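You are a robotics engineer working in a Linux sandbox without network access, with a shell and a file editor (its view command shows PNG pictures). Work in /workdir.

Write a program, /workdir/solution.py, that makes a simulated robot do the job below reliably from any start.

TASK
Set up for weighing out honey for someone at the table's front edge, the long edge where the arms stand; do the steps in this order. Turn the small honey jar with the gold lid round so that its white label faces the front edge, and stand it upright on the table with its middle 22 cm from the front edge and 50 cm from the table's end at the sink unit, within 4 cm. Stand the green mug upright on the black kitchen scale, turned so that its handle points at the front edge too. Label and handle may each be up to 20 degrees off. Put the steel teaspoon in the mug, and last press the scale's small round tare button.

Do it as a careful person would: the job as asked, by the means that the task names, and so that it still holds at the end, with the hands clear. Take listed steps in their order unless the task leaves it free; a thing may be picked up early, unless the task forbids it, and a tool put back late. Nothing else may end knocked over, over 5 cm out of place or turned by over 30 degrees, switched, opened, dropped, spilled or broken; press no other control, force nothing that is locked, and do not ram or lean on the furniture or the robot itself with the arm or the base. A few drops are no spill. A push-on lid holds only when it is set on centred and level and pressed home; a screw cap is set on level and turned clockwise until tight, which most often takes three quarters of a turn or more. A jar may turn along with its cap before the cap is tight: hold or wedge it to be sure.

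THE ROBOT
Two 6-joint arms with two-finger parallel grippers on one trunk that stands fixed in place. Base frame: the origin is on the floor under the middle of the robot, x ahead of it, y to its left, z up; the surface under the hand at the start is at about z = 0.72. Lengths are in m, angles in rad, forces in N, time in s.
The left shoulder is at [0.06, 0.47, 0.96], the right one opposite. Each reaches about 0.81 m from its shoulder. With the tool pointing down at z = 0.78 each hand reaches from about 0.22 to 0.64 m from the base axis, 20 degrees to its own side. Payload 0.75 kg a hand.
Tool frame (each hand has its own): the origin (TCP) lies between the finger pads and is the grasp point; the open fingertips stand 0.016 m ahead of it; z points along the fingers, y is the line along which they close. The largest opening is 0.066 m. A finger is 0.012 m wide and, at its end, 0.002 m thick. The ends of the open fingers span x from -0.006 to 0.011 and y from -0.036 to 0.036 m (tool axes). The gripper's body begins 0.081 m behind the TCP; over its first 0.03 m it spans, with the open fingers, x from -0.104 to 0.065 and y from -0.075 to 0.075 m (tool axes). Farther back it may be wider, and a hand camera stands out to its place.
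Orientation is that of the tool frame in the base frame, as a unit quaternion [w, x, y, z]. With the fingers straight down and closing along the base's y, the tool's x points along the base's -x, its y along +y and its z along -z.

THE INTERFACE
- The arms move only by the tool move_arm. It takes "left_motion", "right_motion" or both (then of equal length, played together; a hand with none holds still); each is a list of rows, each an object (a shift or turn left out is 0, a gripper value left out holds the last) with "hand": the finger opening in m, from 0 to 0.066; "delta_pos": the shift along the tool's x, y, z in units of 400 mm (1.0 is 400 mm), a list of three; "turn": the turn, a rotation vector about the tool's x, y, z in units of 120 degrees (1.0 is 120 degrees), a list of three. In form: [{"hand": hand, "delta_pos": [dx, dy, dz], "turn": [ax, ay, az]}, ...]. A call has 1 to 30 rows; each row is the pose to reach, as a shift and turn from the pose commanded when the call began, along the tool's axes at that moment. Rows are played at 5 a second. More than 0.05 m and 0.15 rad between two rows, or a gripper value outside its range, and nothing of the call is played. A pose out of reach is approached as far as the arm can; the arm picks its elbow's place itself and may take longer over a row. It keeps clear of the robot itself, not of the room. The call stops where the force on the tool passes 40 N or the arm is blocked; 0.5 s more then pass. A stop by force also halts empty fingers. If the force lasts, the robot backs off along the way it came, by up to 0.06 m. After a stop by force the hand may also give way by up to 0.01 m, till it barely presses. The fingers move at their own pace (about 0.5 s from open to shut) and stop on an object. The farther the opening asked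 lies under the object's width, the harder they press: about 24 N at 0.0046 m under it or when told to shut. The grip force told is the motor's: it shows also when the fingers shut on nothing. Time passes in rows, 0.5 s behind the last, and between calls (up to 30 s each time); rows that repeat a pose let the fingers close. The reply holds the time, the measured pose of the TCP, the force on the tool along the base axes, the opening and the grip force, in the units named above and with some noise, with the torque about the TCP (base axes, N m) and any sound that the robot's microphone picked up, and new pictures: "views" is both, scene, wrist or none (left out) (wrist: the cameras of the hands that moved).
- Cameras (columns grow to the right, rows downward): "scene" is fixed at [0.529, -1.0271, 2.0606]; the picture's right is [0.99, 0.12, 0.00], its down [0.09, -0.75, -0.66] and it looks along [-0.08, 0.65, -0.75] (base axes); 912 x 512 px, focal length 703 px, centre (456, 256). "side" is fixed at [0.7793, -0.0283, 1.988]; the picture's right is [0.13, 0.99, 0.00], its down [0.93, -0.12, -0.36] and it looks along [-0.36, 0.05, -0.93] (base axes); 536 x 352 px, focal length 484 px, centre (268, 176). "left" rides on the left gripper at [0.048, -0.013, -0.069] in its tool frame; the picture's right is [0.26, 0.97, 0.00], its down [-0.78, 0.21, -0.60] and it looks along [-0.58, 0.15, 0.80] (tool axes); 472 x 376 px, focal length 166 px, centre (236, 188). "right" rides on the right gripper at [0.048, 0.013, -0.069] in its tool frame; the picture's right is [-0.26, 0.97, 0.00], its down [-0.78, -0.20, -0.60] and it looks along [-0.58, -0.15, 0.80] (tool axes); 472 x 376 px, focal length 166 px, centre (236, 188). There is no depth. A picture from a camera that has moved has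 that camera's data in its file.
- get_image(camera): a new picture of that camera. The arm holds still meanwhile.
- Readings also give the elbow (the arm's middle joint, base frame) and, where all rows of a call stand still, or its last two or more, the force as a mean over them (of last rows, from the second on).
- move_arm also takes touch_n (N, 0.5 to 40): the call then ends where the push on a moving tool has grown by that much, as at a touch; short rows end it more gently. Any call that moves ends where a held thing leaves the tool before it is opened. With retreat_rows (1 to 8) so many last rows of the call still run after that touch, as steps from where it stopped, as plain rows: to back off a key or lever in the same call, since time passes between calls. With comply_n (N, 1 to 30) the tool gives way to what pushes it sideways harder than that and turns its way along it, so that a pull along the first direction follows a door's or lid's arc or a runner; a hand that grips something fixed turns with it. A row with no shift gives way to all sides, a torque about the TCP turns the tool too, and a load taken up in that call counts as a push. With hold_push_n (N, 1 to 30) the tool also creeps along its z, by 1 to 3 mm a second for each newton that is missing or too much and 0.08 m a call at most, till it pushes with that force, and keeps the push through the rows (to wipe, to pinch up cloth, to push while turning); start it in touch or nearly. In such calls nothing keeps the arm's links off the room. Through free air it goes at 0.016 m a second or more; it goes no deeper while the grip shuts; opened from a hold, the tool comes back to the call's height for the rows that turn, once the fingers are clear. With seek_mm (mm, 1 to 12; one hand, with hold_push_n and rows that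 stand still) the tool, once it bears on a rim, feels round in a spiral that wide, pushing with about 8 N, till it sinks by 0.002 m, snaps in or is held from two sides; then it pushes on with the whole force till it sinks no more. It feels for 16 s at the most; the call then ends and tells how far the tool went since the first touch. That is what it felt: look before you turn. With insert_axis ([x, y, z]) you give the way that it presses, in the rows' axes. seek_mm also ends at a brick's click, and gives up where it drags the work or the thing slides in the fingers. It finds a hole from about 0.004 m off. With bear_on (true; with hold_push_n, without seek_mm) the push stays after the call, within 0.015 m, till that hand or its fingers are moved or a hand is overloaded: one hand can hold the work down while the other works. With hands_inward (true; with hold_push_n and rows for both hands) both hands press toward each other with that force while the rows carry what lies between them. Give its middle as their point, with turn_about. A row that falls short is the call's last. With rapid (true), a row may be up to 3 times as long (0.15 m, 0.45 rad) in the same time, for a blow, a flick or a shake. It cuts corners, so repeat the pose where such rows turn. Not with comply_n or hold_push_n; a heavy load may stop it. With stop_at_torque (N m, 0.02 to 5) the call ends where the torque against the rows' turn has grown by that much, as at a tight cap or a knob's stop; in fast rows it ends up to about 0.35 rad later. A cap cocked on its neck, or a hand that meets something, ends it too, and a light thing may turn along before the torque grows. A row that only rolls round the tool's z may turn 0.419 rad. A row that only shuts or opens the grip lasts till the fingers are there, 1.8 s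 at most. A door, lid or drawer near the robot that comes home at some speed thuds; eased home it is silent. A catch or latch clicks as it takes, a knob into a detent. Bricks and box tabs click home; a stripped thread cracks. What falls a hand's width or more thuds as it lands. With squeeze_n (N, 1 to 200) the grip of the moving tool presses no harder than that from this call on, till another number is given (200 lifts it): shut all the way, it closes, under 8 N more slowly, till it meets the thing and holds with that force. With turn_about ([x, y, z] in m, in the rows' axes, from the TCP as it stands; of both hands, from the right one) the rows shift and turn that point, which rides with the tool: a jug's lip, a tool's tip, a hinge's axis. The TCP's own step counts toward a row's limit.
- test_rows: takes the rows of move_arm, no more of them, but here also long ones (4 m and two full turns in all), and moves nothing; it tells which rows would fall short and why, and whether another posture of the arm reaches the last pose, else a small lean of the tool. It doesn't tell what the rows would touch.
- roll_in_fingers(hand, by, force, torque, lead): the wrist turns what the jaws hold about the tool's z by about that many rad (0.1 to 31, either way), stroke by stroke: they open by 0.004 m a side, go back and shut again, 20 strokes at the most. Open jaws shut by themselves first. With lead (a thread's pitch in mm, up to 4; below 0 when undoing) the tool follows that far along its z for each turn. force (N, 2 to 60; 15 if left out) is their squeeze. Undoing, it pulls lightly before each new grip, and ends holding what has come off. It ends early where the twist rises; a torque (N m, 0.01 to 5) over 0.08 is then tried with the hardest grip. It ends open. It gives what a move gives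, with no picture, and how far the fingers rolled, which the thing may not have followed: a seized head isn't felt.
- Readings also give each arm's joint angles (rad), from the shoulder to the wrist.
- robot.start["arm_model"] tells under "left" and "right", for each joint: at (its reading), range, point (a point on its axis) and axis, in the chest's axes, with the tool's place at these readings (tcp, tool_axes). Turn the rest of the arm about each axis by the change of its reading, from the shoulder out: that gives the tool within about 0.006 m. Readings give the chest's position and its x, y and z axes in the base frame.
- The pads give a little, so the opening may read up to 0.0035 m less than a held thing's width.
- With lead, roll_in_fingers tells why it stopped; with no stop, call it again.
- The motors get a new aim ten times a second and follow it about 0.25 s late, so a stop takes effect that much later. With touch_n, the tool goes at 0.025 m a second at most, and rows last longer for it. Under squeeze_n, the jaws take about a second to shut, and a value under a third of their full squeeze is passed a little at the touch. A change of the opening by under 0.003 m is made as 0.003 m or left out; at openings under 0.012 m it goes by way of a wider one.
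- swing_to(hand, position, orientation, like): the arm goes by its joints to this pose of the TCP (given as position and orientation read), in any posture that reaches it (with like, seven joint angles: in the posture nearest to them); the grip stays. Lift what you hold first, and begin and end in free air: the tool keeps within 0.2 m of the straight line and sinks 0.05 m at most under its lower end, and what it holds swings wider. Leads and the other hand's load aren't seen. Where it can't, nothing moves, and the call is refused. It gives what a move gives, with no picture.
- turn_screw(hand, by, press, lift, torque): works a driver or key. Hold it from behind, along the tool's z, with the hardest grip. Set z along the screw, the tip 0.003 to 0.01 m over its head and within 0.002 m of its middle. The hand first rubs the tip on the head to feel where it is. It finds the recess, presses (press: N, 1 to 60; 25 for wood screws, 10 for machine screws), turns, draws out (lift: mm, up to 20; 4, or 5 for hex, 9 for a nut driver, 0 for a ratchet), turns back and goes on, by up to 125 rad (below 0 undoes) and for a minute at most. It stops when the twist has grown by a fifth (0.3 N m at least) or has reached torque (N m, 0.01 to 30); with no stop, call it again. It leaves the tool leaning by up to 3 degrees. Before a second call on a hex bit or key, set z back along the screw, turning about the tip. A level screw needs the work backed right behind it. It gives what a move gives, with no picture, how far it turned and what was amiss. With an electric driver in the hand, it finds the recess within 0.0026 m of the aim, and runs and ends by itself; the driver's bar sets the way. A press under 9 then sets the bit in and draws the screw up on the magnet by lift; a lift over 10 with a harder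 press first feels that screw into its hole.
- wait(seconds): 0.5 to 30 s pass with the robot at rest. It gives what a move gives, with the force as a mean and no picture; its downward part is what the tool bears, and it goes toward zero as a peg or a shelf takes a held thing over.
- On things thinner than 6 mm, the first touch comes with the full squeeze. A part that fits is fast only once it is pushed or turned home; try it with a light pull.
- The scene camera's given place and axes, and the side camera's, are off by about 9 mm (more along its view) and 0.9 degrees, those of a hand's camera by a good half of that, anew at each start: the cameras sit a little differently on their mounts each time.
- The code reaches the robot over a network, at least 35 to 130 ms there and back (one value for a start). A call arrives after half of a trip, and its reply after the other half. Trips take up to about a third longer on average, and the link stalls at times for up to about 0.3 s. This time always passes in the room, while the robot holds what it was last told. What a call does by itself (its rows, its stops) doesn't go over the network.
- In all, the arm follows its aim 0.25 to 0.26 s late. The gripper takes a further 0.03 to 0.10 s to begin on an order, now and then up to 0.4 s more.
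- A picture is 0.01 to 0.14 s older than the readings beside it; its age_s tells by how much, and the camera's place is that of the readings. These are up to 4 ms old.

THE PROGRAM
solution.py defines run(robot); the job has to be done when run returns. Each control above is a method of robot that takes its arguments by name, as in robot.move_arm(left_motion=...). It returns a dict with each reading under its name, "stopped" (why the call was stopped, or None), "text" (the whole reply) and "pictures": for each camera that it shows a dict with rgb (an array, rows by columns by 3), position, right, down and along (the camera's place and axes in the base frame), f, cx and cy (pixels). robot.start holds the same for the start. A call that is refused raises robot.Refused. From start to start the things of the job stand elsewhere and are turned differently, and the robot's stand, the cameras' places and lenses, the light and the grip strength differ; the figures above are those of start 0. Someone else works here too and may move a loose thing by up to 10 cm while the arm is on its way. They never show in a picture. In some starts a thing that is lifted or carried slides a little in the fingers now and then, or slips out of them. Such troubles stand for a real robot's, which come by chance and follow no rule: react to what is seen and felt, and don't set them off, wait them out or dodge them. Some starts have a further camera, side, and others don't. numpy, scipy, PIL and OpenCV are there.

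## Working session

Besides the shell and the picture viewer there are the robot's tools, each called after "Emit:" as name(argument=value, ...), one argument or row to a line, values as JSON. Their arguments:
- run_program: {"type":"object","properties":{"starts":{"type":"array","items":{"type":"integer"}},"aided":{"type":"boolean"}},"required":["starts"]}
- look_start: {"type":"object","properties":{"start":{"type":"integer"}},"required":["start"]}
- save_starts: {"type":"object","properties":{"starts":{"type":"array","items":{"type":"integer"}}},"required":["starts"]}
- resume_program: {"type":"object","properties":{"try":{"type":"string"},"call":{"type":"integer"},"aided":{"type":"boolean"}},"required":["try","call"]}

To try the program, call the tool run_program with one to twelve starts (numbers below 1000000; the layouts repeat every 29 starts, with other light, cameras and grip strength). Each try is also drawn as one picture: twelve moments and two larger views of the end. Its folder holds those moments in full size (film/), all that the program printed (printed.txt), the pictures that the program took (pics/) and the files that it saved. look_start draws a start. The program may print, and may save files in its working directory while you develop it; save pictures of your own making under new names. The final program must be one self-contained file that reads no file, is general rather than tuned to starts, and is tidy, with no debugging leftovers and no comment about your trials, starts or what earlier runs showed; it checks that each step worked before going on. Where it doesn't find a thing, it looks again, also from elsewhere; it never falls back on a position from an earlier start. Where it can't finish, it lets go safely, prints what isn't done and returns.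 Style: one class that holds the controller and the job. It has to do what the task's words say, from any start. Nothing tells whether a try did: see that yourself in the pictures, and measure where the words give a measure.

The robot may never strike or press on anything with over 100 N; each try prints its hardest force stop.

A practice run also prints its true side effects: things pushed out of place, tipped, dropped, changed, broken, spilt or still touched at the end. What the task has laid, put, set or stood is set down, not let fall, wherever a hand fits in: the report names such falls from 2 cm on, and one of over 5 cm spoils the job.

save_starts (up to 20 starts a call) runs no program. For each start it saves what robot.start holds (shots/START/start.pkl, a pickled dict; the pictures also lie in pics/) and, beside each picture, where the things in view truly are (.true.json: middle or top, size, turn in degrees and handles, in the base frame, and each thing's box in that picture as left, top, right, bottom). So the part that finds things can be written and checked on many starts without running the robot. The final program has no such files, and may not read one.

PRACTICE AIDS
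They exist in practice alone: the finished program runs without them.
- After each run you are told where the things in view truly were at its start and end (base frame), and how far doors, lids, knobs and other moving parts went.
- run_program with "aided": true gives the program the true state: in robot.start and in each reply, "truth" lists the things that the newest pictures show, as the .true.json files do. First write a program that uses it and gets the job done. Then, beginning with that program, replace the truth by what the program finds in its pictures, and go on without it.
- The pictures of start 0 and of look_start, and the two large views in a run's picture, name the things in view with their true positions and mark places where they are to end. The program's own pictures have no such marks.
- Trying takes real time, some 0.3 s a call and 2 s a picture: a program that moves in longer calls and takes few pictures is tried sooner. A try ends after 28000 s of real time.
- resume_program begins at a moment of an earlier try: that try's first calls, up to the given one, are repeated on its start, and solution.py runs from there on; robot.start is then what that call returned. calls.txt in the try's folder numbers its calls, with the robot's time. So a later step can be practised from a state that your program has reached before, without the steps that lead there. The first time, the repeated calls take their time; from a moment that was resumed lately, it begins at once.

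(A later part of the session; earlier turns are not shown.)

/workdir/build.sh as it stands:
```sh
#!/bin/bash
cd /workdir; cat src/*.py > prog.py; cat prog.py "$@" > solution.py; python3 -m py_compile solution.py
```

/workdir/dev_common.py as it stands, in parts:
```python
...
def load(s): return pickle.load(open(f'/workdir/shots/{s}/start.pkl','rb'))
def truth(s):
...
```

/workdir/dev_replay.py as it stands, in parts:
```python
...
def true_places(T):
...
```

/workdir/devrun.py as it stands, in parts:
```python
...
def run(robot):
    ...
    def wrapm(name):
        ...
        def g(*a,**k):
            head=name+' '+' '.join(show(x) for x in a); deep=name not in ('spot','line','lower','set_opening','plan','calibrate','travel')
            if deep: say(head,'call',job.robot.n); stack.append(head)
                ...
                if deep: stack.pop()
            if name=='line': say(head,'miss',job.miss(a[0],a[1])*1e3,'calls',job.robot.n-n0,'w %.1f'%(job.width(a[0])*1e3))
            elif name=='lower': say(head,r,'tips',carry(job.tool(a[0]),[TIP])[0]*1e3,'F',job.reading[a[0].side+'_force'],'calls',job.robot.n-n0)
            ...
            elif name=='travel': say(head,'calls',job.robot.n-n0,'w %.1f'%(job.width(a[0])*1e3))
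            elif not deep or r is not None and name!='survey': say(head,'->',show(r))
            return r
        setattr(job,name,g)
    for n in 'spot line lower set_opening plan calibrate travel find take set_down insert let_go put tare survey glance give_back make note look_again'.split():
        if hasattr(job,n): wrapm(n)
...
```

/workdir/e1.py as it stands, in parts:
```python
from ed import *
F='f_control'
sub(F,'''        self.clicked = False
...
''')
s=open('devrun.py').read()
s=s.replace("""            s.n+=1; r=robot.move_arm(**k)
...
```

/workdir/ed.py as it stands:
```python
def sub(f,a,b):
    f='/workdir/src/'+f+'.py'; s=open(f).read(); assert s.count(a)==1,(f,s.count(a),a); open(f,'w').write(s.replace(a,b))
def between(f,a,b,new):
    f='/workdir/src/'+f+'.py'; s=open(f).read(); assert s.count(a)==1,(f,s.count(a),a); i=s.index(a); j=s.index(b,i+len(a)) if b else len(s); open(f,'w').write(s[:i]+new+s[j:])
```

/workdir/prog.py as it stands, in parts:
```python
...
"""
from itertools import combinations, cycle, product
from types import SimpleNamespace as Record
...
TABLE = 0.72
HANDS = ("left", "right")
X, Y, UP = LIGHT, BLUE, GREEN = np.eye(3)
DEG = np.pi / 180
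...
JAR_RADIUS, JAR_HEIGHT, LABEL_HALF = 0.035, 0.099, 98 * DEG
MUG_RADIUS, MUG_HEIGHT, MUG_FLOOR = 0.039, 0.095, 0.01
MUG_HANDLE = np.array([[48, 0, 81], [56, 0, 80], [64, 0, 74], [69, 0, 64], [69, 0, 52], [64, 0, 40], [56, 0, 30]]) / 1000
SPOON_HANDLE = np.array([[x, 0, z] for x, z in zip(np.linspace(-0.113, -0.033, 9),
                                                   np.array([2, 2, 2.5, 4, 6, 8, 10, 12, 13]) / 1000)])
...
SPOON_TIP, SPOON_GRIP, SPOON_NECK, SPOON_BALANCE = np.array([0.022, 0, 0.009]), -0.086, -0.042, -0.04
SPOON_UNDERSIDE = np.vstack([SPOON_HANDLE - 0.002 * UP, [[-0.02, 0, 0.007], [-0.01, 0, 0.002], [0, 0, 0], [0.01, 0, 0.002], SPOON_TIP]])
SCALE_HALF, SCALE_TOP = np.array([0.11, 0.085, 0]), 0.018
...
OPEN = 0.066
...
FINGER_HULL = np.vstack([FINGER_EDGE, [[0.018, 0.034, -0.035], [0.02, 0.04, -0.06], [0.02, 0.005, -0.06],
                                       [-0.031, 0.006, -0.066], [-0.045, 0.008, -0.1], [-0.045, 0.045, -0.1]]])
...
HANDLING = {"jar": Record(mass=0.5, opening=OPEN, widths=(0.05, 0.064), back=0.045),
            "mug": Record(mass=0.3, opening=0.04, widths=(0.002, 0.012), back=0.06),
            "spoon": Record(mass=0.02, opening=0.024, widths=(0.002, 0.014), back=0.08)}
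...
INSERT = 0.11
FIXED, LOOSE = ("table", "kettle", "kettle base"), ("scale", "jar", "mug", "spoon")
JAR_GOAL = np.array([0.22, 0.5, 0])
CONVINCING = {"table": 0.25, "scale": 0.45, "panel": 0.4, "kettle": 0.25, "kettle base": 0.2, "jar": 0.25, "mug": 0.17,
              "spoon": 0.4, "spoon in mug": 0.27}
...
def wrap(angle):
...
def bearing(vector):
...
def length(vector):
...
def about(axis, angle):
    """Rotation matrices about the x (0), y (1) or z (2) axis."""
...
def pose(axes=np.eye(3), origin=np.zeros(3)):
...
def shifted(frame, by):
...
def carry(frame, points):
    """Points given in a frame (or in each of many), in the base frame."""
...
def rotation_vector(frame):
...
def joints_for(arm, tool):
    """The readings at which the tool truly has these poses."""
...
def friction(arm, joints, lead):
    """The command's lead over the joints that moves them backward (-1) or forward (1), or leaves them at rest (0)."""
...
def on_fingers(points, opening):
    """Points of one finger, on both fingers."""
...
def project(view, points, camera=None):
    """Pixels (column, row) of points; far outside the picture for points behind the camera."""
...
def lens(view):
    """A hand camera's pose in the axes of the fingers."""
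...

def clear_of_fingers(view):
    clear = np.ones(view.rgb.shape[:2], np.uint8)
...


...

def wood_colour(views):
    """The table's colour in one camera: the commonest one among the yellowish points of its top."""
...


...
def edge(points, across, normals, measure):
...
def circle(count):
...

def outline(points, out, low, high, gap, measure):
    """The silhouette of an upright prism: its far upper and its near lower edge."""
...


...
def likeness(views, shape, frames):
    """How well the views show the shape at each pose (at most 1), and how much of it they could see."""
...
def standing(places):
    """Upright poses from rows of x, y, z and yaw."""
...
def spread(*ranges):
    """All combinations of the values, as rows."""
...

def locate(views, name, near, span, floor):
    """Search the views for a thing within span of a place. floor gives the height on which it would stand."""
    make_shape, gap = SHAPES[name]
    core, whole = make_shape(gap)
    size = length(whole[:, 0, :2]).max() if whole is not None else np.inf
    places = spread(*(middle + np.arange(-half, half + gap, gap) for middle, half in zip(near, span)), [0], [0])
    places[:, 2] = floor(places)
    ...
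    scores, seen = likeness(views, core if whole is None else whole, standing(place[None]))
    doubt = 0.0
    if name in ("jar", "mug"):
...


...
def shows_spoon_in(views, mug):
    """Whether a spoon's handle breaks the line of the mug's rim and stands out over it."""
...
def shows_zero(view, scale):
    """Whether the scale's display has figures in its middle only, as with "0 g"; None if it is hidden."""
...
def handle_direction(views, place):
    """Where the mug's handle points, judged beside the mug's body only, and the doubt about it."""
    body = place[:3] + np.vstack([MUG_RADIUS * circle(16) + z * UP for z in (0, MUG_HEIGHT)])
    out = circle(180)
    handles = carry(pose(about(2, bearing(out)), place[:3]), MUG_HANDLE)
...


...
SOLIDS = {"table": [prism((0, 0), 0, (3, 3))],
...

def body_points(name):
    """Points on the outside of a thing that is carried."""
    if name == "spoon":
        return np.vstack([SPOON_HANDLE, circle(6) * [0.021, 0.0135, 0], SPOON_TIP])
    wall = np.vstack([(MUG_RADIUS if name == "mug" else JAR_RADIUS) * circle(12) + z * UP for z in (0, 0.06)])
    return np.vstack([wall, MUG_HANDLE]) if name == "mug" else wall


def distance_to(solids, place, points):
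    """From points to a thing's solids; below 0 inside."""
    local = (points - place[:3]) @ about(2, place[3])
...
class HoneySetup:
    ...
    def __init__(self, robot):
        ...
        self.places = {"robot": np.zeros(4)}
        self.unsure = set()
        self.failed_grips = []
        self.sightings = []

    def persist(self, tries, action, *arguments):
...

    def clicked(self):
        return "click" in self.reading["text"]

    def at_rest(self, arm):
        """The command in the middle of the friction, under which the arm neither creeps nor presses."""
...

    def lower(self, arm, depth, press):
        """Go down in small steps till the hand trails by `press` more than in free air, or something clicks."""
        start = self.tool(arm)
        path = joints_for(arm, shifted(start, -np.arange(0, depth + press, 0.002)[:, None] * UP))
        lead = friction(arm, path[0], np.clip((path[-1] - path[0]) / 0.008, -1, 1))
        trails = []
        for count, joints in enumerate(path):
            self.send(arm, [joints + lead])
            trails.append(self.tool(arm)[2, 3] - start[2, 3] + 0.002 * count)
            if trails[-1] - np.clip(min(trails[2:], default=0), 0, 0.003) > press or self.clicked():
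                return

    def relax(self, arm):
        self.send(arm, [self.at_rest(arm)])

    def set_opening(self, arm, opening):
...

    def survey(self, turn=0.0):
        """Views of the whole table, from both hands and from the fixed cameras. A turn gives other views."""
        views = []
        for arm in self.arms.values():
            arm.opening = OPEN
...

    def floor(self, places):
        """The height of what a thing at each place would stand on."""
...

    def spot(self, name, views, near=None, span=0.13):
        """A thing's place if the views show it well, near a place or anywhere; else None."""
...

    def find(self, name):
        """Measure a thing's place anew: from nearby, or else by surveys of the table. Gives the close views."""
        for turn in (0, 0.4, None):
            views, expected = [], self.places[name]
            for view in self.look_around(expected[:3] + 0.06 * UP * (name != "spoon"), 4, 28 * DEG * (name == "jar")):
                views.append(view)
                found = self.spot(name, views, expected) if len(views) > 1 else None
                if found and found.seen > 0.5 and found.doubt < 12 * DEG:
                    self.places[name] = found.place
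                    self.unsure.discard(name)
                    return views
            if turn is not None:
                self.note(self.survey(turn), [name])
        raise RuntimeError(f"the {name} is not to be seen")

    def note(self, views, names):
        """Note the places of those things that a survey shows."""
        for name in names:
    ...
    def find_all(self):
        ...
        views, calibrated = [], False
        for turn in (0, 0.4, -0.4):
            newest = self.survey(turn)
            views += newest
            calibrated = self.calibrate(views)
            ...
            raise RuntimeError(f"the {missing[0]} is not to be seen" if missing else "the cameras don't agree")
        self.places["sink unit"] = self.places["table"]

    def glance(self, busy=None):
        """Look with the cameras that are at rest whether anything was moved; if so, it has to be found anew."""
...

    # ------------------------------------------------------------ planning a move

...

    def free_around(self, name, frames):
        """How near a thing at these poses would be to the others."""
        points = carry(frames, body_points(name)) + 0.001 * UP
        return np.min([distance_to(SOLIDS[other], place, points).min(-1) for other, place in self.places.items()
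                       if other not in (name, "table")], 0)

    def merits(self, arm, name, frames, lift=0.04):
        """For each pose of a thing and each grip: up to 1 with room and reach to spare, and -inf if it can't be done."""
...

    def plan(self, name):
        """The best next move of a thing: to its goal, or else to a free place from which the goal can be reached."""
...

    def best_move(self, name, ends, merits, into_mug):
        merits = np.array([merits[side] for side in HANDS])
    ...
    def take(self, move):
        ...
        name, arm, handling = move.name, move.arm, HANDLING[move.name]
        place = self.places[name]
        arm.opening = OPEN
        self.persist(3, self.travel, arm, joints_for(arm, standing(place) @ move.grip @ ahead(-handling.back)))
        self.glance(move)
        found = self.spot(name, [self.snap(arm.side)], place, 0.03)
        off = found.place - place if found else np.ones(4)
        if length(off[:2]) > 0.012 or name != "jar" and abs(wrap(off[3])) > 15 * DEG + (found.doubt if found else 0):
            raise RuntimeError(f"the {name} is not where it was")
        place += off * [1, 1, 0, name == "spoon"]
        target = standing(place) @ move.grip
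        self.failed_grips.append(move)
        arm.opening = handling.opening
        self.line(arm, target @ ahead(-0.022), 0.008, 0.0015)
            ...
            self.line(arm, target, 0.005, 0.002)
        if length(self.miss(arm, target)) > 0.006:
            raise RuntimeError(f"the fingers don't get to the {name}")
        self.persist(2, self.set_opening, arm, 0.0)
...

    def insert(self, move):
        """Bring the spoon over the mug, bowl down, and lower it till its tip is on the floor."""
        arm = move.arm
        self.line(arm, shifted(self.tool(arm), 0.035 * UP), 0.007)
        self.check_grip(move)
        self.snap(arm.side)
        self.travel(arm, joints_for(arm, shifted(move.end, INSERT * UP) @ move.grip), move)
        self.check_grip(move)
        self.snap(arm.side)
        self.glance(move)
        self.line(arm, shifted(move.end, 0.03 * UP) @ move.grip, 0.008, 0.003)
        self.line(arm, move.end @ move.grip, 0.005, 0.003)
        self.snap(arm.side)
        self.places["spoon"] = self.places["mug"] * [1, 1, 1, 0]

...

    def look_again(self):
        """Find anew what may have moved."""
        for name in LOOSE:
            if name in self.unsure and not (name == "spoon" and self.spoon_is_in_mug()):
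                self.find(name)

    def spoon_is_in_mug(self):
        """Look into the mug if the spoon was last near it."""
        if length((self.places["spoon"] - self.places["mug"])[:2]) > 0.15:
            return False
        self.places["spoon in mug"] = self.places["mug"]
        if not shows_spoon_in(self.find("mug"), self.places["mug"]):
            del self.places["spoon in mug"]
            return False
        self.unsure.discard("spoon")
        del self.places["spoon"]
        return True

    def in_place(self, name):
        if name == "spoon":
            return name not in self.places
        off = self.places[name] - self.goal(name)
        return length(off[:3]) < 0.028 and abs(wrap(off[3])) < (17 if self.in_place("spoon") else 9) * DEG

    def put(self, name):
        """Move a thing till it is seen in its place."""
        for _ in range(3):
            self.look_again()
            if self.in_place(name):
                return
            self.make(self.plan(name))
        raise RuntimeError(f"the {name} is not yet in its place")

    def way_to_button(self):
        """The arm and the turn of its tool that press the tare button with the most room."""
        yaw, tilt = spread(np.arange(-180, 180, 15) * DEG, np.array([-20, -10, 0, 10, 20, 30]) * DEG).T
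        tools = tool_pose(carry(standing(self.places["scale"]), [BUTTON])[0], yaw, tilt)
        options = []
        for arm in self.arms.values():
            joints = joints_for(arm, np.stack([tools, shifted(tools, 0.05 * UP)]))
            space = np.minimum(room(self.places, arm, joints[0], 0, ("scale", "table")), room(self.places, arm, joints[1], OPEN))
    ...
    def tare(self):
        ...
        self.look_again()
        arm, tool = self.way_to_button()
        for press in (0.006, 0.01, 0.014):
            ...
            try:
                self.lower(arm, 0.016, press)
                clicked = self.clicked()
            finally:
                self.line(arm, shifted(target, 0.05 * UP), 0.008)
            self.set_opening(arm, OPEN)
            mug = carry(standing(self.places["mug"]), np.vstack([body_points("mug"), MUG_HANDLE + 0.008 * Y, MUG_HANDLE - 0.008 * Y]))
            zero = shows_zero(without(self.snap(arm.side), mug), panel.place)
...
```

View /workdir/v/a.png

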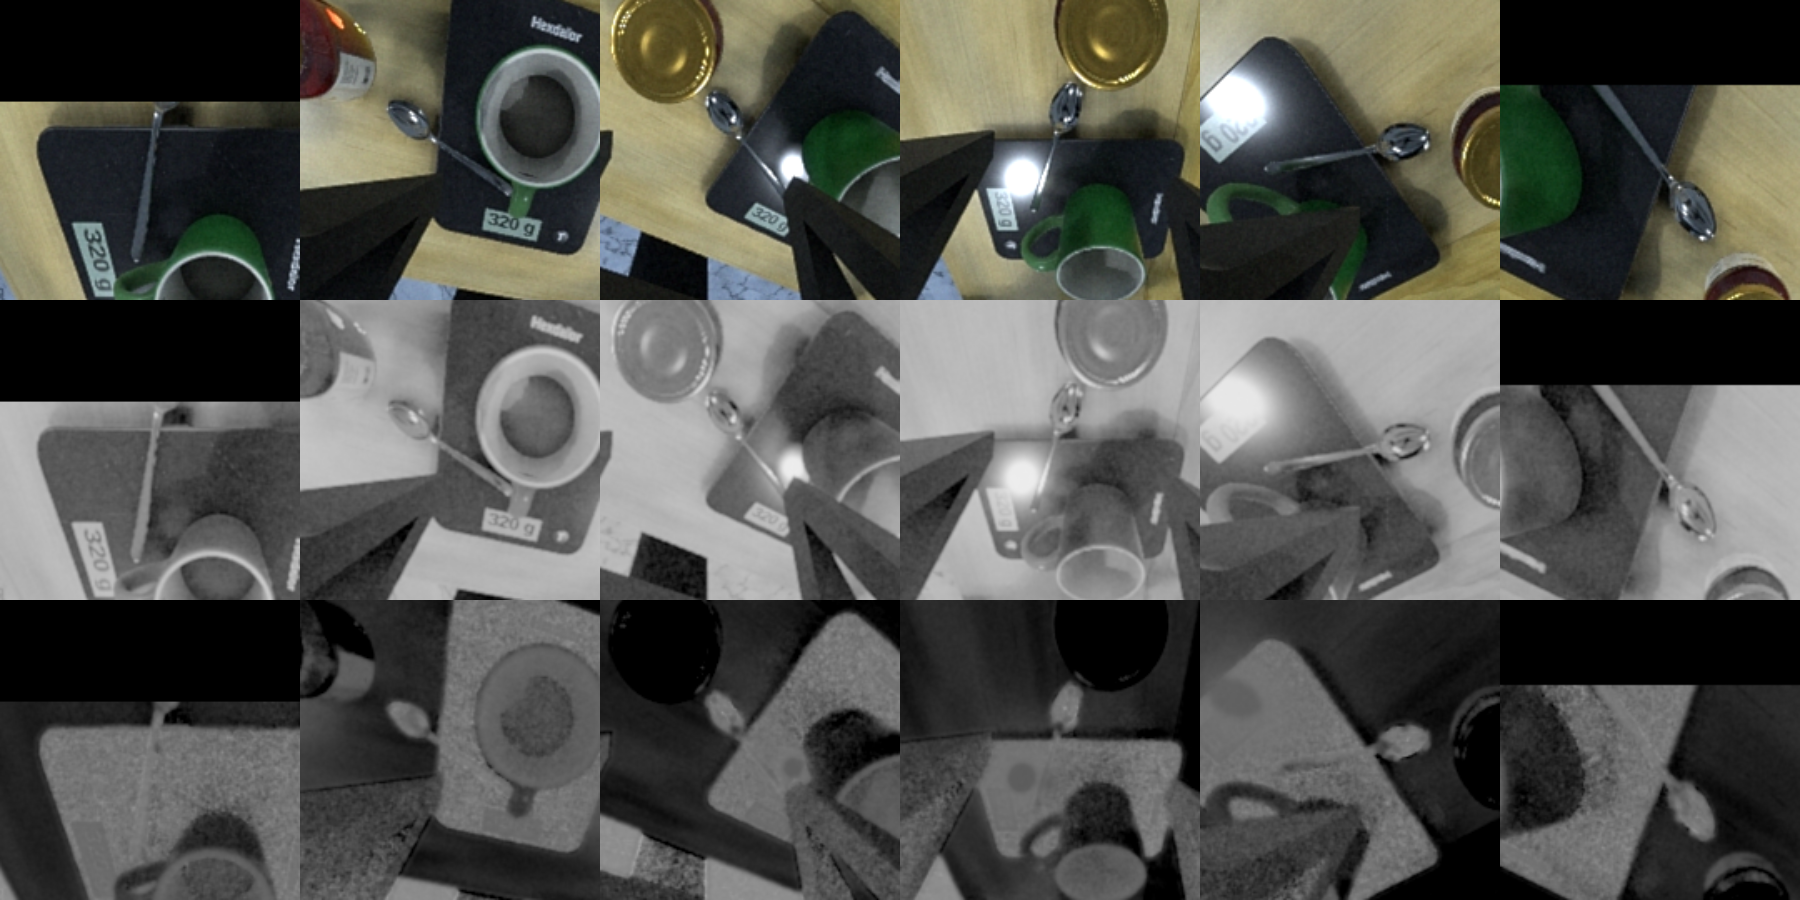

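```bash
cd /workdir && python3 - <<'E'
from ed import *
between('c_views','def clear_of_fingers(view):','def wood_colour','''def covered(view, points, camera=None):
    """1 in the pixels that the hull of these points covers, and 0 elsewhere."""
    mask, pixels = np.zeros(view.rgb.shape[:2], np.uint8), project(view, points, camera)
    if np.abs(pixels).max() < 9000:
        cv2.fillConvexPoly(mask, cv2.convexHull(np.int32(pixels.round())), 1)
    return mask


def clear_of_fingers(view):
    clear = np.ones(view.rgb.shape[:2], np.uint8)
    for hull in on_fingers(FINGER_HULL, view.opening) if view.arm else []:
        clear &= 1 - covered(view, hull, lens(view))
    return cv2.erode(clear, np.ones((5, 5), np.uint8), borderValue=0).astype(np.float32)


def with_layer(view, index, layer):
    layers = view.layers.copy()
    layers[..., index] = layer
    return Record(**{**vars(view), "layers": layers})


def without(view, hull):
    """The view with everything blanked out that lies before or behind these points' hull."""
    return with_layer(view, 3, view.layers[..., 3] * (1 - covered(view, hull)))


''')
sub('d_find','''def locate(views, name, near, span, floor):
    """Search the views for a thing within span of a place. floor gives the height on which it would stand."""
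''','''def resting(name, places, scale):
    """A thing's poses at these places: on the table or the scale, and the spoon also aslant over the scale's edge."""
    feet, slopes = (SPOON_UNDERSIDE, np.linspace(-0.4, 0.4, 41)) if name == "spoon" else (np.zeros((1, 3)), np.zeros(1))
    floors = np.full((len(places), len(feet)), TABLE)
    if name in HANDLING and scale is not None:
        floors += SCALE_TOP * (distance_to(SOLIDS["scale"], scale, carry(standing(places), feet) * (1 - UP)) < 0)
    heights = np.transpose([(floors - feet @ [slope, 0, 1]).max(1) for slope in slopes])
    lowest = (heights + SPOON_BALANCE * slopes).argmin(1)
    return pose(about(2, places[:, 3]) @ about(1, -np.arctan(slopes[lowest])),
                np.column_stack([places[:, :2], heights[np.arange(len(places)), lowest]]))


def showing_steel(view, scale):
    """On wood the blue measure shows steel. This view has lightness in its stead on the black scale."""
    corners = carry(standing(scale), spread([-1, 1], [-1, 1], [0, 1]) * (SCALE_HALF + [0.004, 0.004, SCALE_TOP]))
    lighter = cv2.morphologyEx(view.light, cv2.MORPH_TOPHAT, np.ones((31, 31), np.uint8))
    return with_layer(view, 1, np.where(covered(view, corners), 0.7 * lighter - 0.1, view.blue))


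def locate(views, name, near, span, scale):
    """Search the views for a thing within span of a place."""
''')
between('d_find','    places = spread(*(middle + np.arange(-half, half + gap, gap)','    doubt = 0.0','''    places = spread(*(middle + np.arange(-half, half + gap, gap) for middle, half in zip(near, span)), [TABLE], [0])
    places = places[np.argsort(-likeness(views, core, resting(name, places, scale))[0])[:150]]
    if whole is not None:
        turns = spread([0], [0], [0], np.arange(-np.pi, np.pi, 1.3 * gap / size))
        places = (places[:, None] + turns).reshape(-1, 4)
        scores, seen = np.reshape(likeness(views, whole, resting(name, places, scale)), (2, -1, len(turns)))
        places = places[np.argsort(-scores * seen / (seen.max(1, keepdims=True) + 1e-6), axis=None)]
    place, five = places[0], np.linspace(-1, 1, 5)
    for gap in np.geomspace(gap, 0.0012, 4).tolist() + [0.0012]:
        core, whole = make_shape(gap)
        places = place + spread(five, five, [0], five / size if whole is not None else [0]) * gap * 0.7
        place = places[likeness(views, core if whole is None else whole, resting(name, places, scale))[0].argmax()]
    core, whole = make_shape(0.004)
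    frames = resting(name, place[None], scale)
    scores, seen = likeness(views, core if whole is None else whole, frames)
    place[2] = frames[0, 2, 3]
''')
sub('d_find','''    body = place[:3] + np.vstack([MUG_RADIUS * circle(16) + z * UP for z in (0, MUG_HEIGHT)])
    out = circle(180)''','''    body, out = place[:3] + cylinder(MUG_RADIUS, MUG_HEIGHT), circle(180)''')
sub('d_find','''def outline(points, out, low''','''def cylinder(radius, height):
    return np.vstack([radius * circle(16) + z * UP for z in (0, height)])


def outline(points, out, low''')
between('e_plan','def body_points(name):','def distance_to','''def body_points(name):
    """Points on the outside of a thing that is carried."""
    if name == "spoon":
        return np.vstack([SPOON_HANDLE, circle(6) * [0.021, 0.0135, 0], SPOON_TIP])
    if name == "jar":
        return cylinder(JAR_RADIUS, JAR_HEIGHT)
    return np.vstack([cylinder(MUG_RADIUS, MUG_HEIGHT), MUG_HANDLE + 0.007 * Y, MUG_HANDLE - 0.007 * Y])


''')

# ---- control
sub('f_control','''        self.unsure = set()
        self.failed_grips = []
        self.sightings = []
''','''        self.unsure, self.put_aside = set(), set()
        self.failed_grips, self.sightings = [], []
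        self.survey_turns = cycle((0, 0.4, -0.4))
        self.tared = False
''')
between('f_control','    def lower(self, arm, depth, press):','    def relax','''    def lower(self, arm, depth, press):
        """Go down in small steps till the hand trails by `press` more than in free air, or one step past a click."""
        start = self.tool(arm)
        path = joints_for(arm, shifted(start, -np.arange(0, depth + press, 0.002)[:, None] * UP))
        lead = friction(arm, path[0], np.clip((path[-1] - path[0]) / 0.008, -1, 1))
        trails, clicks = [], []
        for count, joints in enumerate(path):
            self.send(arm, [joints + lead])
            trails.append(self.tool(arm)[2, 3] - start[2, 3] + 0.002 * count)
            clicks.append("click" in self.reading["text"])
            if trails[-1] - np.clip(min(trails[2:], default=0), 0, 0.003) > press or any(clicks[:-1]):
                break
        return any(clicks)

''')
sub('f_control','''    def clicked(self):
        return "click" in self.reading["text"]

''','')
sub('f_control','''    def survey(self, turn=0.0):
        """Views of the whole table, from both hands and from the fixed cameras. A turn gives other views."""
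        views = []
''','''    def survey(self):
        """Views of the whole table, from both hands and from the fixed cameras; the next survey takes other ones."""
        views, turn = [], next(self.survey_turns)
''')
between('f_control','    def floor(self, places):','    def spot(','''    def lie(self, name):
        """The pose of a thing at its place."""
        return resting(name, self.places[name][None], self.places["scale"])[0]

    def apart_from(self, view, name):
        """The view with a thing blanked out."""
        return without(view, carry(standing(self.places[name]), body_points(name))) if name in self.places else view

    def search(self, name, views, near, span):
        scale = self.places.get("scale")
        if name == "spoon" and scale is not None:
            views = [self.apart_from(showing_steel(view, scale), "mug") for view in views]
        return locate(views, name, near[:2], np.broadcast_to(span, 2), scale)

''')
between('f_control','    def find(self, name):','    def note(','''    def find(self, name):
        """Measure a thing's place anew from nearby, after a survey if need be. Gives the close views that show it."""
        self.unsure.add(name)
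        for surveyed in (False, True):
            if surveyed:
                self.note(self.survey(), [name])
            views, expected = [], self.places[name]
            for view in self.look_around(expected[:3] + 0.06 * UP * (name != "spoon"), 4, 28 * DEG * (name == "jar")):
                views.append(view)
                found = self.spot(name, views, expected) if len(views) > 1 else None
                if found and found.seen > 0.5 and found.doubt < 12 * DEG:
                    self.places[name] = found.place
                    self.unsure.discard(name)
                    return views
        return []

''')
sub('f_control','''        for turn in (0, 0.4, -0.4):
            newest = self.survey(turn)
''','''        for _ in range(3):
            newest = self.survey()
''')
between('f_control','    def glance(self, busy=None):','    # ------------------------------------------------------------ planning a move','''    def suspect(self, name, place):
        """A thing seems to be at another place: have it found anew, unless that very sighting has been checked before."""
        if not any(other == name and length((seen - place)[:2]) < 0.015 for other, seen in self.sightings):
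            self.sightings.append((name, place))
            self.unsure.add(name)
            raise RuntimeError(f"the {name} is not where it was")

    def glance(self, busy=None):
        """Look with the cameras that are at rest whether anything was moved."""
        views = [self.snap(name) for name in self.errors if not busy or name != busy.arm.side]
        for name in LOOSE:
            if name in self.places and name not in self.unsure and (not busy or name != busy.name):
                here, best = (self.search(name, views, self.places[name], span) for span in (0.005, 0.13))
                if best.score > max(0.6 * CONVINCING[name], here.score + 0.15) and length((best.place - here.place)[:2]) > 0.015:
                    self.suspect(name, best.place)

''')
between('f_control','    def free_around(self, name, frames):','    def merits(','''    def free_around(self, name, frames):
        """How near a thing at these poses would be to the others, and to where the jar is to stand."""
        points = carry(frames, body_points(name)) + 0.001 * UP
        return np.min([distance_to(SOLIDS[other], place, points).min(-1) for other, place in
                       [*self.places.items(), ("jar", self.goal("jar"))] if other not in (name, "table")], 0)

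''')
between('f_control','    def plan(self, name):','    def best_move(','''    def plan(self, name, aside):
        """The best next move of a thing: to its goal, or else to a free place from which the goal can be reached.

        A move aside ends at such a place in any case, and well clear of the other things.
        """
        tools, grip_costs = grips(name)
        goals, goal_costs = self.goals(name)
        if name == "jar":
            goal_costs = goal_costs + np.where(self.free_around(name, goals) > 0.008, 0, np.inf)
        taking = {side: self.merits(arm, name, self.lie(name)[None])[0] - grip_costs for side, arm in self.arms.items()}
        for failed in self.failed_grips:
            if failed.name == name:
                taking[failed.arm.side] -= 0.3 * np.exp(-length(rotation_vector(np.linalg.inv(failed.grip) @ tools)) ** 2 / 0.2)
        ending = {side: self.merits(arm, name, goals, INSERT if name == "spoon" else 0.04) - goal_costs[:, None]
                  for side, arm in self.arms.items()}
        move = None if aside else self.best_move(name, goals, {side: taking[side] + ending[side] for side in HANDS}, name == "spoon")
        if move and move.merit > 0.9:
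            return move
        spots = carry(standing(self.places["table"]), spread(np.arange(0.1, 0.33, 0.055), np.arange(0.11, 0.8, 0.06), [0]))
        spots = np.vstack([spots, [*self.places[name][:2], TABLE], self.goal(name)[:3] * (1 - UP) + TABLE * UP])
        stages = standing(np.array([np.append(spot, yaw) for spot in spots for yaw in np.arange(-180, 180, 30) * DEG]))
        stages = stages[self.free_around(name, stages) > 0.03]
        there = {side: self.merits(arm, name, stages) for side, arm in self.arms.items()}
        onward = np.max([(there[side] - grip_costs + (0 if aside else ending[side].max(0))).max(1) for side in HANDS], 0)
        onward += 20 * aside * np.minimum(self.free_around(name, stages), 0.1)
        onward -= length(stages[:, :3, 3] - self.places[name][:3]) + length(stages[:, :3, 3] - goals[0, :3, 3])
        staged = self.best_move(name, stages, {side: (taking[side] + there[side] + onward[:, None]) / 2 - 0.3 for side in HANDS}, False)
        return max(filter(None, (move, staged)), key=lambda each: each.merit, default=None)

''')
between('f_control','''        place = self.places[name]
        arm.opening = OPEN''','        self.failed_grips.append(move)','''        place = self.places[name]
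        arm.opening = OPEN
        self.persist(3, self.travel, arm, joints_for(arm, self.lie(name) @ move.grip @ ahead(-handling.back)))
        self.glance(move)
        found = self.search(name, [self.snap(arm.side)], place, 0.03)
        off = found.place - place
        if found.score < CONVINCING[name] or length(off[:2]) > 0.012 or name != "jar" and abs(wrap(off[3])) > 15 * DEG + found.doubt:
            self.suspect(name, found.place)
        else:
            place += off * [1, 1, 0, name == "spoon"]
        target = self.lie(name) @ move.grip
''')
sub('f_control','''        if length(self.miss(arm, target)) > 0.006:
''','''        miss = target[:3, :3] @ self.miss(arm, target)
        if length(np.append(miss[:2], max(miss[2], 0))) > 0.006:
''')
between('f_control','    def insert(self, move):','        self.places["spoon"] = ','''    def insert(self, move):
        """Bring the spoon over the mug, bowl down, and lower it till its tip is on the floor."""
        arm = move.arm
        self.line(arm, shifted(self.tool(arm), 0.035 * UP), 0.007)
        self.check_grip(move)
        self.travel(arm, joints_for(arm, shifted(move.end, INSERT * UP) @ move.grip), move)
        self.check_grip(move)
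        self.glance(move)
        self.line(arm, shifted(move.end, 0.03 * UP) @ move.grip, 0.008, 0.003)
        self.line(arm, move.end @ move.grip, 0.005, 0.003)
''')
between('f_control','    def look_again(self):','    def way_to_button','''    def look_again(self):
        """Find anew what may have moved. Only the spoon may stay hidden for now."""
        for name in LOOSE:
            if name in self.unsure and not (name == "spoon" and self.spoon_is_in_mug()):
                if not self.find(name) and name != "spoon":
                    raise RuntimeError(f"the {name} is not to be seen")

    def spoon_is_in_mug(self):
        """Look into the mug if the spoon was last near it."""
        if length((self.places["spoon"] - self.places["mug"])[:2]) > 0.15:
            return False
        self.places["spoon in mug"] = self.places["mug"]
        views = self.find("mug")
        if not views or not shows_spoon_in(views, self.places["mug"]):
            del self.places["spoon in mug"]
            return False
        self.unsure.discard("spoon")
        del self.places["spoon"]
        return True

    def is_done(self, step):
        if step == "tare" or step in self.unsure or "sink unit" not in self.places:
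            return step == "tare" and self.tared
        if step == "spoon":
            return "spoon" not in self.places
        off = self.places[step] - self.goal(step)
        return length(off[:3]) < 0.028 and abs(wrap(off[3])) < (19 if self.is_done("spoon") else 9) * DEG

    def undone(self):
        return [step for step in STEPS if not self.is_done(step)]

    def advance(self, name):
        """Make the next move of a thing. A spoon that is hidden or lies in the way is got into the open first."""
        options = [(name, False)]
        if "spoon" in self.unsure or "spoon" in self.places and self.free_around("spoon", self.lie("spoon")[None])[0] < 0.02:
            clearing = [("spoon", True)] + [(other, True) for other in ("mug", "jar")
                                            if self.is_done(other) and other not in self.put_aside]
            options = options + clearing if name == "spoon" else clearing + options
        for other, aside in options:
            move = other not in self.unsure and self.plan(other, aside)
            if move:
                self.tared = False
                self.make(move)
                self.put_aside |= {other} if aside else set()
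                return
        raise RuntimeError(f"the {name} is not to be seen" if name in self.unsure else f"no way to move the {name}")

''')
sub('f_control','''        self.look_again()
        arm, tool = self.way_to_button()''','''        arm, tool = self.way_to_button()''')
sub('f_control','''                self.lower(arm, 0.016, press)
                clicked = self.clicked()
''','''                clicked = self.lower(arm, 0.016, press)
''')
between('f_control','''            mug = carry(standing(self.places["mug"]), np.vstack''',None,'''            zero = shows_zero(self.apart_from(self.snap(arm.side), "mug"), panel.place)
            if zero or zero is None and clicked:
                self.tared = True
                return
        raise RuntimeError("the scale doesn't show zero")

    def go_on(self):
        """Look again, and work on the first step that is not done. True once a last look finds all in order."""
        self.look_again()
        step = next(iter(self.undone()), None)
        if step == "tare":
            self.tare()
        elif step:
            self.advance(step)
        else:
            self.park()
            self.glance()
        return not step

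    def do(self):
        try:
            self.find_all()
            for _ in range(20):
                if self.persist(5, self.go_on):
                    return
            raise RuntimeError("too many moves")
        except RuntimeError as trouble:
            print(f"Giving up: {trouble}. Not done: {'; '.join(STEPS[step] for step in self.undone()) or 'the last look'}.")
        with suppress(RuntimeError):
            self.park()


def run(robot):
    HoneySetup(robot).do()
''')
sub('a_head','from itertools import','from contextlib import suppress\nfrom itertools import')
sub('a_head','''FIXED, LOOSE =''','''STEPS = {"jar": "turn the jar and stand it in its place", "mug": "stand the mug on the scale",
         "spoon": "put the spoon in the mug", "tare": "press the tare button"}
FIXED, LOOSE =''')
s=open('devrun.py').read()
s=s.replace("'spot line lower set_opening plan calibrate travel find take set_down insert let_go put tare survey glance give_back make note look_again'","'spot search line lower set_opening plan calibrate travel find take set_down insert let_go advance tare survey glance give_back make note look_again'")
s=s.replace("deep=name not in ('spot',","deep=name not in ('search','spot',")
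s=s.replace("            if name=='line': say","            if name=='search' and not stack[-1:]==[x for x in stack if x.startswith('take')][-1:] or name=='search' and not stack: pass\n            elif name=='line': say")
s=s.replace("elif not deep or r is not None and name!='survey'","elif not deep or r is not None and name not in ('survey','find')")
open('devrun.py','w').write(s)
E
./build.sh devrun.py; cat t9.py; cat t20.py t21.py
```

```text
from dev_replay import *
from dev_common import truth, load
import sys
np.set_printoptions(precision=0,suppress=True,linewidth=170)
def desc(x):
    g=x.grip; return '%s t%.0f m%.2f'%(x.arm.side[0],np.degrees(np.arcsin(-g[2,0])),x.merit)
for s in (map(int,sys.argv[1:]) if sys.argv[1:] else range(29)):
    T=truth(s)
    try: P=true_places(T)
    except KeyError as e: print(s,'missing',e); continue
    class R: start=load(s)
    job=HoneySetup(R()); job.places.update({k:v for k,v in P.items() if k!='panel'}); job.places['sink unit']=P['table']; t0=time.time(); txt=''
    for name in ('jar','mug','spoon'):
        txt+=' | '+name+': '
        for k in range(3):
            if job.in_place(name): break
            try: m=job.plan(name)
            except RuntimeError as e: txt+='FAIL'; break
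            txt+=desc(m)+' q3 %.0f %.0f'%tuple(np.degrees(joints_for(m.arm,np.array([standing(job.places[name]),m.end])@m.grip)[:,2]))
            if m.into_mug: txt+=' tool tilt %.0f'%np.degrees(np.arccos(-(m.end@m.grip)[2,2])); break
            txt+=' lift %.0f'%(1e3*(true_pose(m.arm,job.carry_way(m.arm,name,m.grip,job.places[name],m.end).path[0])@np.linalg.inv(m.grip))[2,3]-720)
            job.places[name]=np.append(m.end[:3,3],bearing(m.end[:3,0])); txt+=str((job.places[name]-job.goal(name))[:2]*1e3)+' '
    print(s,txt,'%.0fs'%(time.time()-t0))
# regression of the survey detectors
from dev_replay import *
import sys
runs=sys.argv[1:] or sorted(os.path.basename(os.path.dirname(p)) for p in glob.glob('runs/*/cal.pkl'))
for run in runs:
    L=logload(run); n=14+len(L['start']['pictures'])-2
    if len(L['log'])<n: continue
    job=replay(L,n); c=pickle.load(open(f'runs/{run}/cal.pkl','rb'))
    for k in job.errors: job.errors[k][:]=c['errors'][k]
    for s,a in job.arms.items(): a.fingers=c['fingers'][s]
    job.wood=c['wood']
    for v in job.views: job.prepare(v)
    P=true_places(truths(L)); out=run
    for name in SHAPES:
        if name not in P or name=='panel': continue
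        f=job.spot(name,job.views)
        if f is None: out+=' | %s NONE'%name; continue
        job.places[name]=f.place; d=f.place-P[name]
        out+=' | %s %.2f %2.0f %3.0f'%(name[:6],f.score,length(d[:2])*1e3,wrap(d[3])/DEG)
    print(out,flush=True)
# hover checks
from dev_replay import *
import sys
runs=sys.argv[1:] or sorted(os.path.basename(os.path.dirname(p)) for p in glob.glob('runs/01*/cal.pkl'))
for run in runs:
    job,T=ready(run)
    for i,v in enumerate(job.views):
        st=v.info.get('stack',[''])
        if st and st[-1].startswith('take'):
            name=st[-1].split()[1][1:]; job.places=v.info['places']; pl=job.places[name]
            f=locate([v],name,pl[:2],(.03,.03),job.floor); print(run,i,name,'%.2f seen %.2f'%(f.score,f.seen),((f.place-pl)[:2]*1e3).round(),round(wrap(f.place[3]-pl[3])/DEG))
```

```bash
cd /workdir && python3 - <<'E'
from ed import *
sub('f_control','''self.goal(name)[:3] * (1 - UP) + TABLE * UP])''','''self.goal("jar")[:3]])''')
between('f_control','    def is_done(self, step):','    def undone','''    def is_done(self, step):
        if step == "tare":
            return self.tared
        if step in self.unsure:
            return False
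        if step == "spoon":
            return "spoon in mug" in self.places
        off = self.places[step] - self.goal(step)
        return length(off[:3]) < 0.028 and abs(wrap(off[3])) < (19 if self.is_done("spoon") else 9) * DEG

''')
sub('f_control','self.unsure, self.put_aside = set(), set()','self.unsure, self.put_aside = set(LOOSE), set()')
sub('f_control','''        self.places["sink unit"] = self.places["table"]
''','''        self.places["sink unit"] = self.places["table"]
        self.unsure.clear()
''')
E
./build.sh devrun.py; cat > t9.py <<'E'
from dev_replay import *
from dev_common import truth, load
import sys
np.set_printoptions(precision=0,suppress=True,linewidth=170)
def desc(x):
    g=x.grip; return '%s %s t%.0f m%.2f'%(x.name,x.arm.side[0],np.degrees(np.arcsin(-g[2,0])),x.merit)
def setup(s):
    P=true_places(truth(s))
    class R: start=load(s)
    job=HoneySetup(R()); job.places.update({k:v for k,v in P.items() if k!='panel'}); job.places['sink unit']=P['table']; job.unsure.clear(); job.txt=''
    for k in HANDLING: job.places[k][2]=TABLE
    def make(m):
        name=m.name; job.txt+=' | '+desc(m)
        if m.into_mug:
            job.txt+=' in, tilt %.0f'%np.degrees(np.arccos(-(m.end@m.grip)[2,2])); del job.places['spoon']; job.places['spoon in mug']=job.places['mug']; return
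        job.txt+=' slide' if job.carry_way(m.arm,name,m.grip,job.places[name],m.end).slides else ''
        job.places[name]=np.append(m.end[:3,3],bearing(m.end[:3,0])); job.txt+=str((job.places[name]-job.goal(name))[:2]*1e3)
    job.make=make
    return job
def play(job):
    for k in range(12):
        st=job.undone()[0]
        if st=='tare': job.way_to_button(); return True
        try: job.advance(st)
        except RuntimeError as e: job.txt+=' FAIL '+str(e); return False
    job.txt+=' LOOP'
if __name__=='__main__':
    for s in (map(int,sys.argv[1:]) if sys.argv[1:] else range(29)):
        job=setup(s); t0=time.time(); fa=job.free_around('spoon',job.lie('spoon')[None])[0]; play(job)
        print(s,'%.0f'%(fa*1e3),job.txt,'%.0fs'%(time.time()-t0),flush=True)
E
python3 t9.py
```

```text
0 115  | jar l t35 m1.76 slide[0. 0.] | mug r t0 m2.00[0. 0.] | spoon l t-15 m1.70 in, tilt 67 1s
1 122  | jar l t12 m2.00 slide[0. 0.] | mug r t0 m2.00[0. 0.] | spoon l t-28 m1.79 in, tilt 54 1s
2 81  | jar l t12 m2.00 slide[0. 0.] | mug r t0 m1.88[0. 0.] | spoon l t-15 m1.50 in, tilt 67 1s
3 122  | jar l t35 m1.22 slide[0. 0.] | mug r t0 m1.65[0. 0.] | spoon l t-15 m1.52 in, tilt 67 1s
4 37  | jar l t12 m2.00 slide[0. 0.] | mug r t0 m2.00[0. 0.] | spoon l t-28 m1.79 in, tilt 54 1s
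5 92  | jar l t45 m1.71 slide[0. 0.] | mug r t0 m2.00[0. 0.] | spoon l t-15 m1.63 in, tilt 67 1s
6 56  | jar r t12 m1.90 slide[0. 0.] | mug r t0 m2.00[0. 0.] | spoon l t-15 m1.29[ -3. 329.] | spoon r t-15 m1.70 in, tilt 67 5s
7 81  | jar l t24 m1.90 slide[0. 0.] | mug r t0 m2.00[0. 0.] | spoon l t0 m1.24 in, tilt 72 1s
8 69  | jar l t35 m1.19 slide[0. 0.] | mug r t-12 m1.78[0. 0.] | spoon l t-28 m1.79 in, tilt 54 1s
9 77  | jar l t45 m1.68 slide[0. 0.] | mug r t-12 m1.23[  -3. -211.] | mug r t24 m1.66[0. 0.] | spoon l t-15 m1.32 in, tilt 67 4s
10 80  | jar l t12 m2.00 slide[0. 0.] | mug r t0 m1.88[0. 0.] | spoon l t-15 m1.56 in, tilt 67 1s
11 124  | jar l t45 m1.71 slide[0. 0.] | mug r t0 m1.89[0. 0.] | spoon l t-15 m1.57 in, tilt 67 1s
12 89  | jar l t12 m1.91 slide[0. 0.] | mug r t0 m2.00[0. 0.] | spoon l t0 m1.54 in, tilt 72 1s
13 84  | jar l t24 m1.82 slide[0. 0.] | mug r t0 m1.71[0. 0.] | spoon l t-28 m1.54 in, tilt 54 1s
14 72  | jar l t45 m1.69 slide[0. 0.] | mug r t0 m2.00[0. 0.] | spoon l t-15 m1.69 in, tilt 67 1s
15 76  | jar l t12 m2.00 slide[0. 0.] | mug r t0 m2.00[0. 0.] | spoon l t0 m1.35[-91. 319.] | spoon l t-28 m1.79 in, tilt 54 5s
16 123  | jar l t12 m2.00 slide[0. 0.] | mug r t0 m2.00[0. 0.] | spoon l t-28 m1.79 in, tilt 54 1s
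17 99  | jar l t12 m2.00 slide[0. 0.] | mug r t0 m2.00[0. 0.] | spoon l t-15 m1.64 in, tilt 67 1s
18 128  | jar l t12 m2.00 slide[0. 0.] | mug r t0 m1.83[0. 0.] | spoon l t-15 m1.70 in, tilt 67 1s
19 74  | jar l t35 m0.98 slide[0. 0.] | mug r t0 m2.00[0. 0.] | spoon l t-28 m1.79 in, tilt 54 1s
20 115  | jar l t12 m2.00 slide[0. 0.] | mug r t0 m1.84[0. 0.] | spoon l t0 m1.54 in, tilt 72 1s
21 100  | jar l t45 m1.54 slide[0. 0.] | mug r t0 m2.00[0. 0.] | spoon l t-28 m1.77 in, tilt 54 1s
22 148  | jar l t45 m1.71 slide[0. 0.] | mug r t0 m2.00[0. 0.] | spoon l t-28 m1.79 in, tilt 54 1s
23 73  | jar l t24 m1.90 slide[0. 0.] | mug r t0 m1.88[0. 0.] | spoon l t-15 m1.40 in, tilt 67 1s
24 95  | jar l t45 m1.60 slide[0. 0.] | mug r t0 m2.00[0. 0.] | spoon l t-28 m1.79 in, tilt 54 1s
25 62  | jar l t12 m2.00 slide[0. 0.] | mug r t0 m2.00[0. 0.] | spoon l t0 m1.11 in, tilt 72 1s
26 61  | jar l t35 m1.80 slide[0. 0.] | mug r t0 m2.00[0. 0.] | spoon l t-15 m1.50 in, tilt 67 1s
27 76  | jar l t35 m1.66 slide[0. 0.] | mug r t0 m2.00[0. 0.] | spoon l t0 m1.41 in, tilt 72 1s
28 66  | jar l t35 m1.80 slide[0. 0.] | mug r t24 m1.34[0. 0.] | spoon l t-28 m1.79 in, tilt 54 1s
```

```bash
cd /workdir && python3 t20.py 006_start0 006_start4 007_start11 014_start1 014_start15 014_start3 014_start6 014_start8 014_start9 015_start10 015_start13 015_start2 015_start5 015_start7
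```

```text
006_start0 | table 0.46  7   0 | scale 0.79  5   0 | kettle 0.47 15  -2 | kettle 0.48 11   0 | jar 0.50  7  -1 | mug 0.47  3   0 | spoon 0.55  9  -0
006_start4 | table 0.59  4  -0 | scale 0.79  3   0 | kettle 0.47  6  -3 | kettle 0.35  4   0 | jar 0.46  3  -1 | mug 0.55  5   1 | spoon 0.66  1   0
007_start11 | table 0.43  3   0 | scale 0.78  2   1 | kettle 0.49  7  -2 | kettle 0.44  3   0 | jar 0.50  3  -1 | mug 0.48  3   0 | spoon 0.62  2   1
014_start1 | table 0.63  3  -0 | scale 0.76  3  -1 | kettle 0.42  3  -3 | kettle 0.43  2   0 | jar 0.49  2   2 | mug 0.45  4   0 | spoon 0.68  2   1
014_start15 | table 0.56  2  -0 | scale 0.76  1   0 | kettle 0.38  7  -5 | kettle 0.49  1   0 | jar 0.39  2  -2 | mug 0.45  2   0 | spoon 0.61  1  -0
014_start3 | table 0.57  4  -0 | scale 0.79  9  -1 | kettle 0.45 13  -3 | kettle 0.44  9   0 | jar 0.51 10  -1 | mug 0.50  6   1 | spoon 0.65  9  -0
014_start6 | table 0.53  6   0 | scale 0.79  3   1 | kettle 0.60  7   1 | kettle 0.46  8   0 | jar 0.49  3  -1 | mug 0.42  4   0 | spoon 0.72  2   0
014_start8 | table 0.56  4  -0 | scale 0.77  1  -1 | kettle 0.48  5   1 | kettle 0.45  9   0 | jar 0.54  1   0 | mug 0.46  3   0 | spoon 0.55  2   1
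014_start9 | table 0.45  9   0 | scale 0.75  6   0 | kettle 0.54  4   3 | kettle 0.44  1   0 | jar 0.52  7  -1 | mug 0.48  5   1 | spoon 0.55  3  -0
015_start10 | table 0.52  6  -0 | scale 0.62  4  -1 | kettle 0.51 13  -3 | kettle 0.49  7   0 | jar 0.45  5  -2 | mug 0.45  7  -1 | spoon 0.72  5   1
015_start13 | table 0.57  4  -0 | scale 0.74  4   1 | kettle 0.50  7   3 | kettle 0.44 10   0 | jar 0.49  5  -1 | mug 0.47  5   1 | spoon 0.66  5   2
015_start2 | table 0.62  7  -1 | scale 0.76  4  -1 | kettle 0.45 10  -4 | kettle 0.50  2   0 | jar 0.42  4  -2 | mug 0.54  4   0 | spoon 0.57  5  -1
015_start5 | table 0.53  4   0 | scale 0.78  3  -1 | kettle 0.54  7  -2 | kettle 0.40  6   0 | jar 0.54  3   1 | mug 0.49  3   1 | spoon 0.65  3   1
015_start7 | table 0.44  6  -0 | scale 0.70  6  -1 | kettle 0.48  8  -1 | kettle 0.50  8   0 | jar 0.49  7  -1 | mug 0.47  4  -1 | spoon 0.54  9  -1
```

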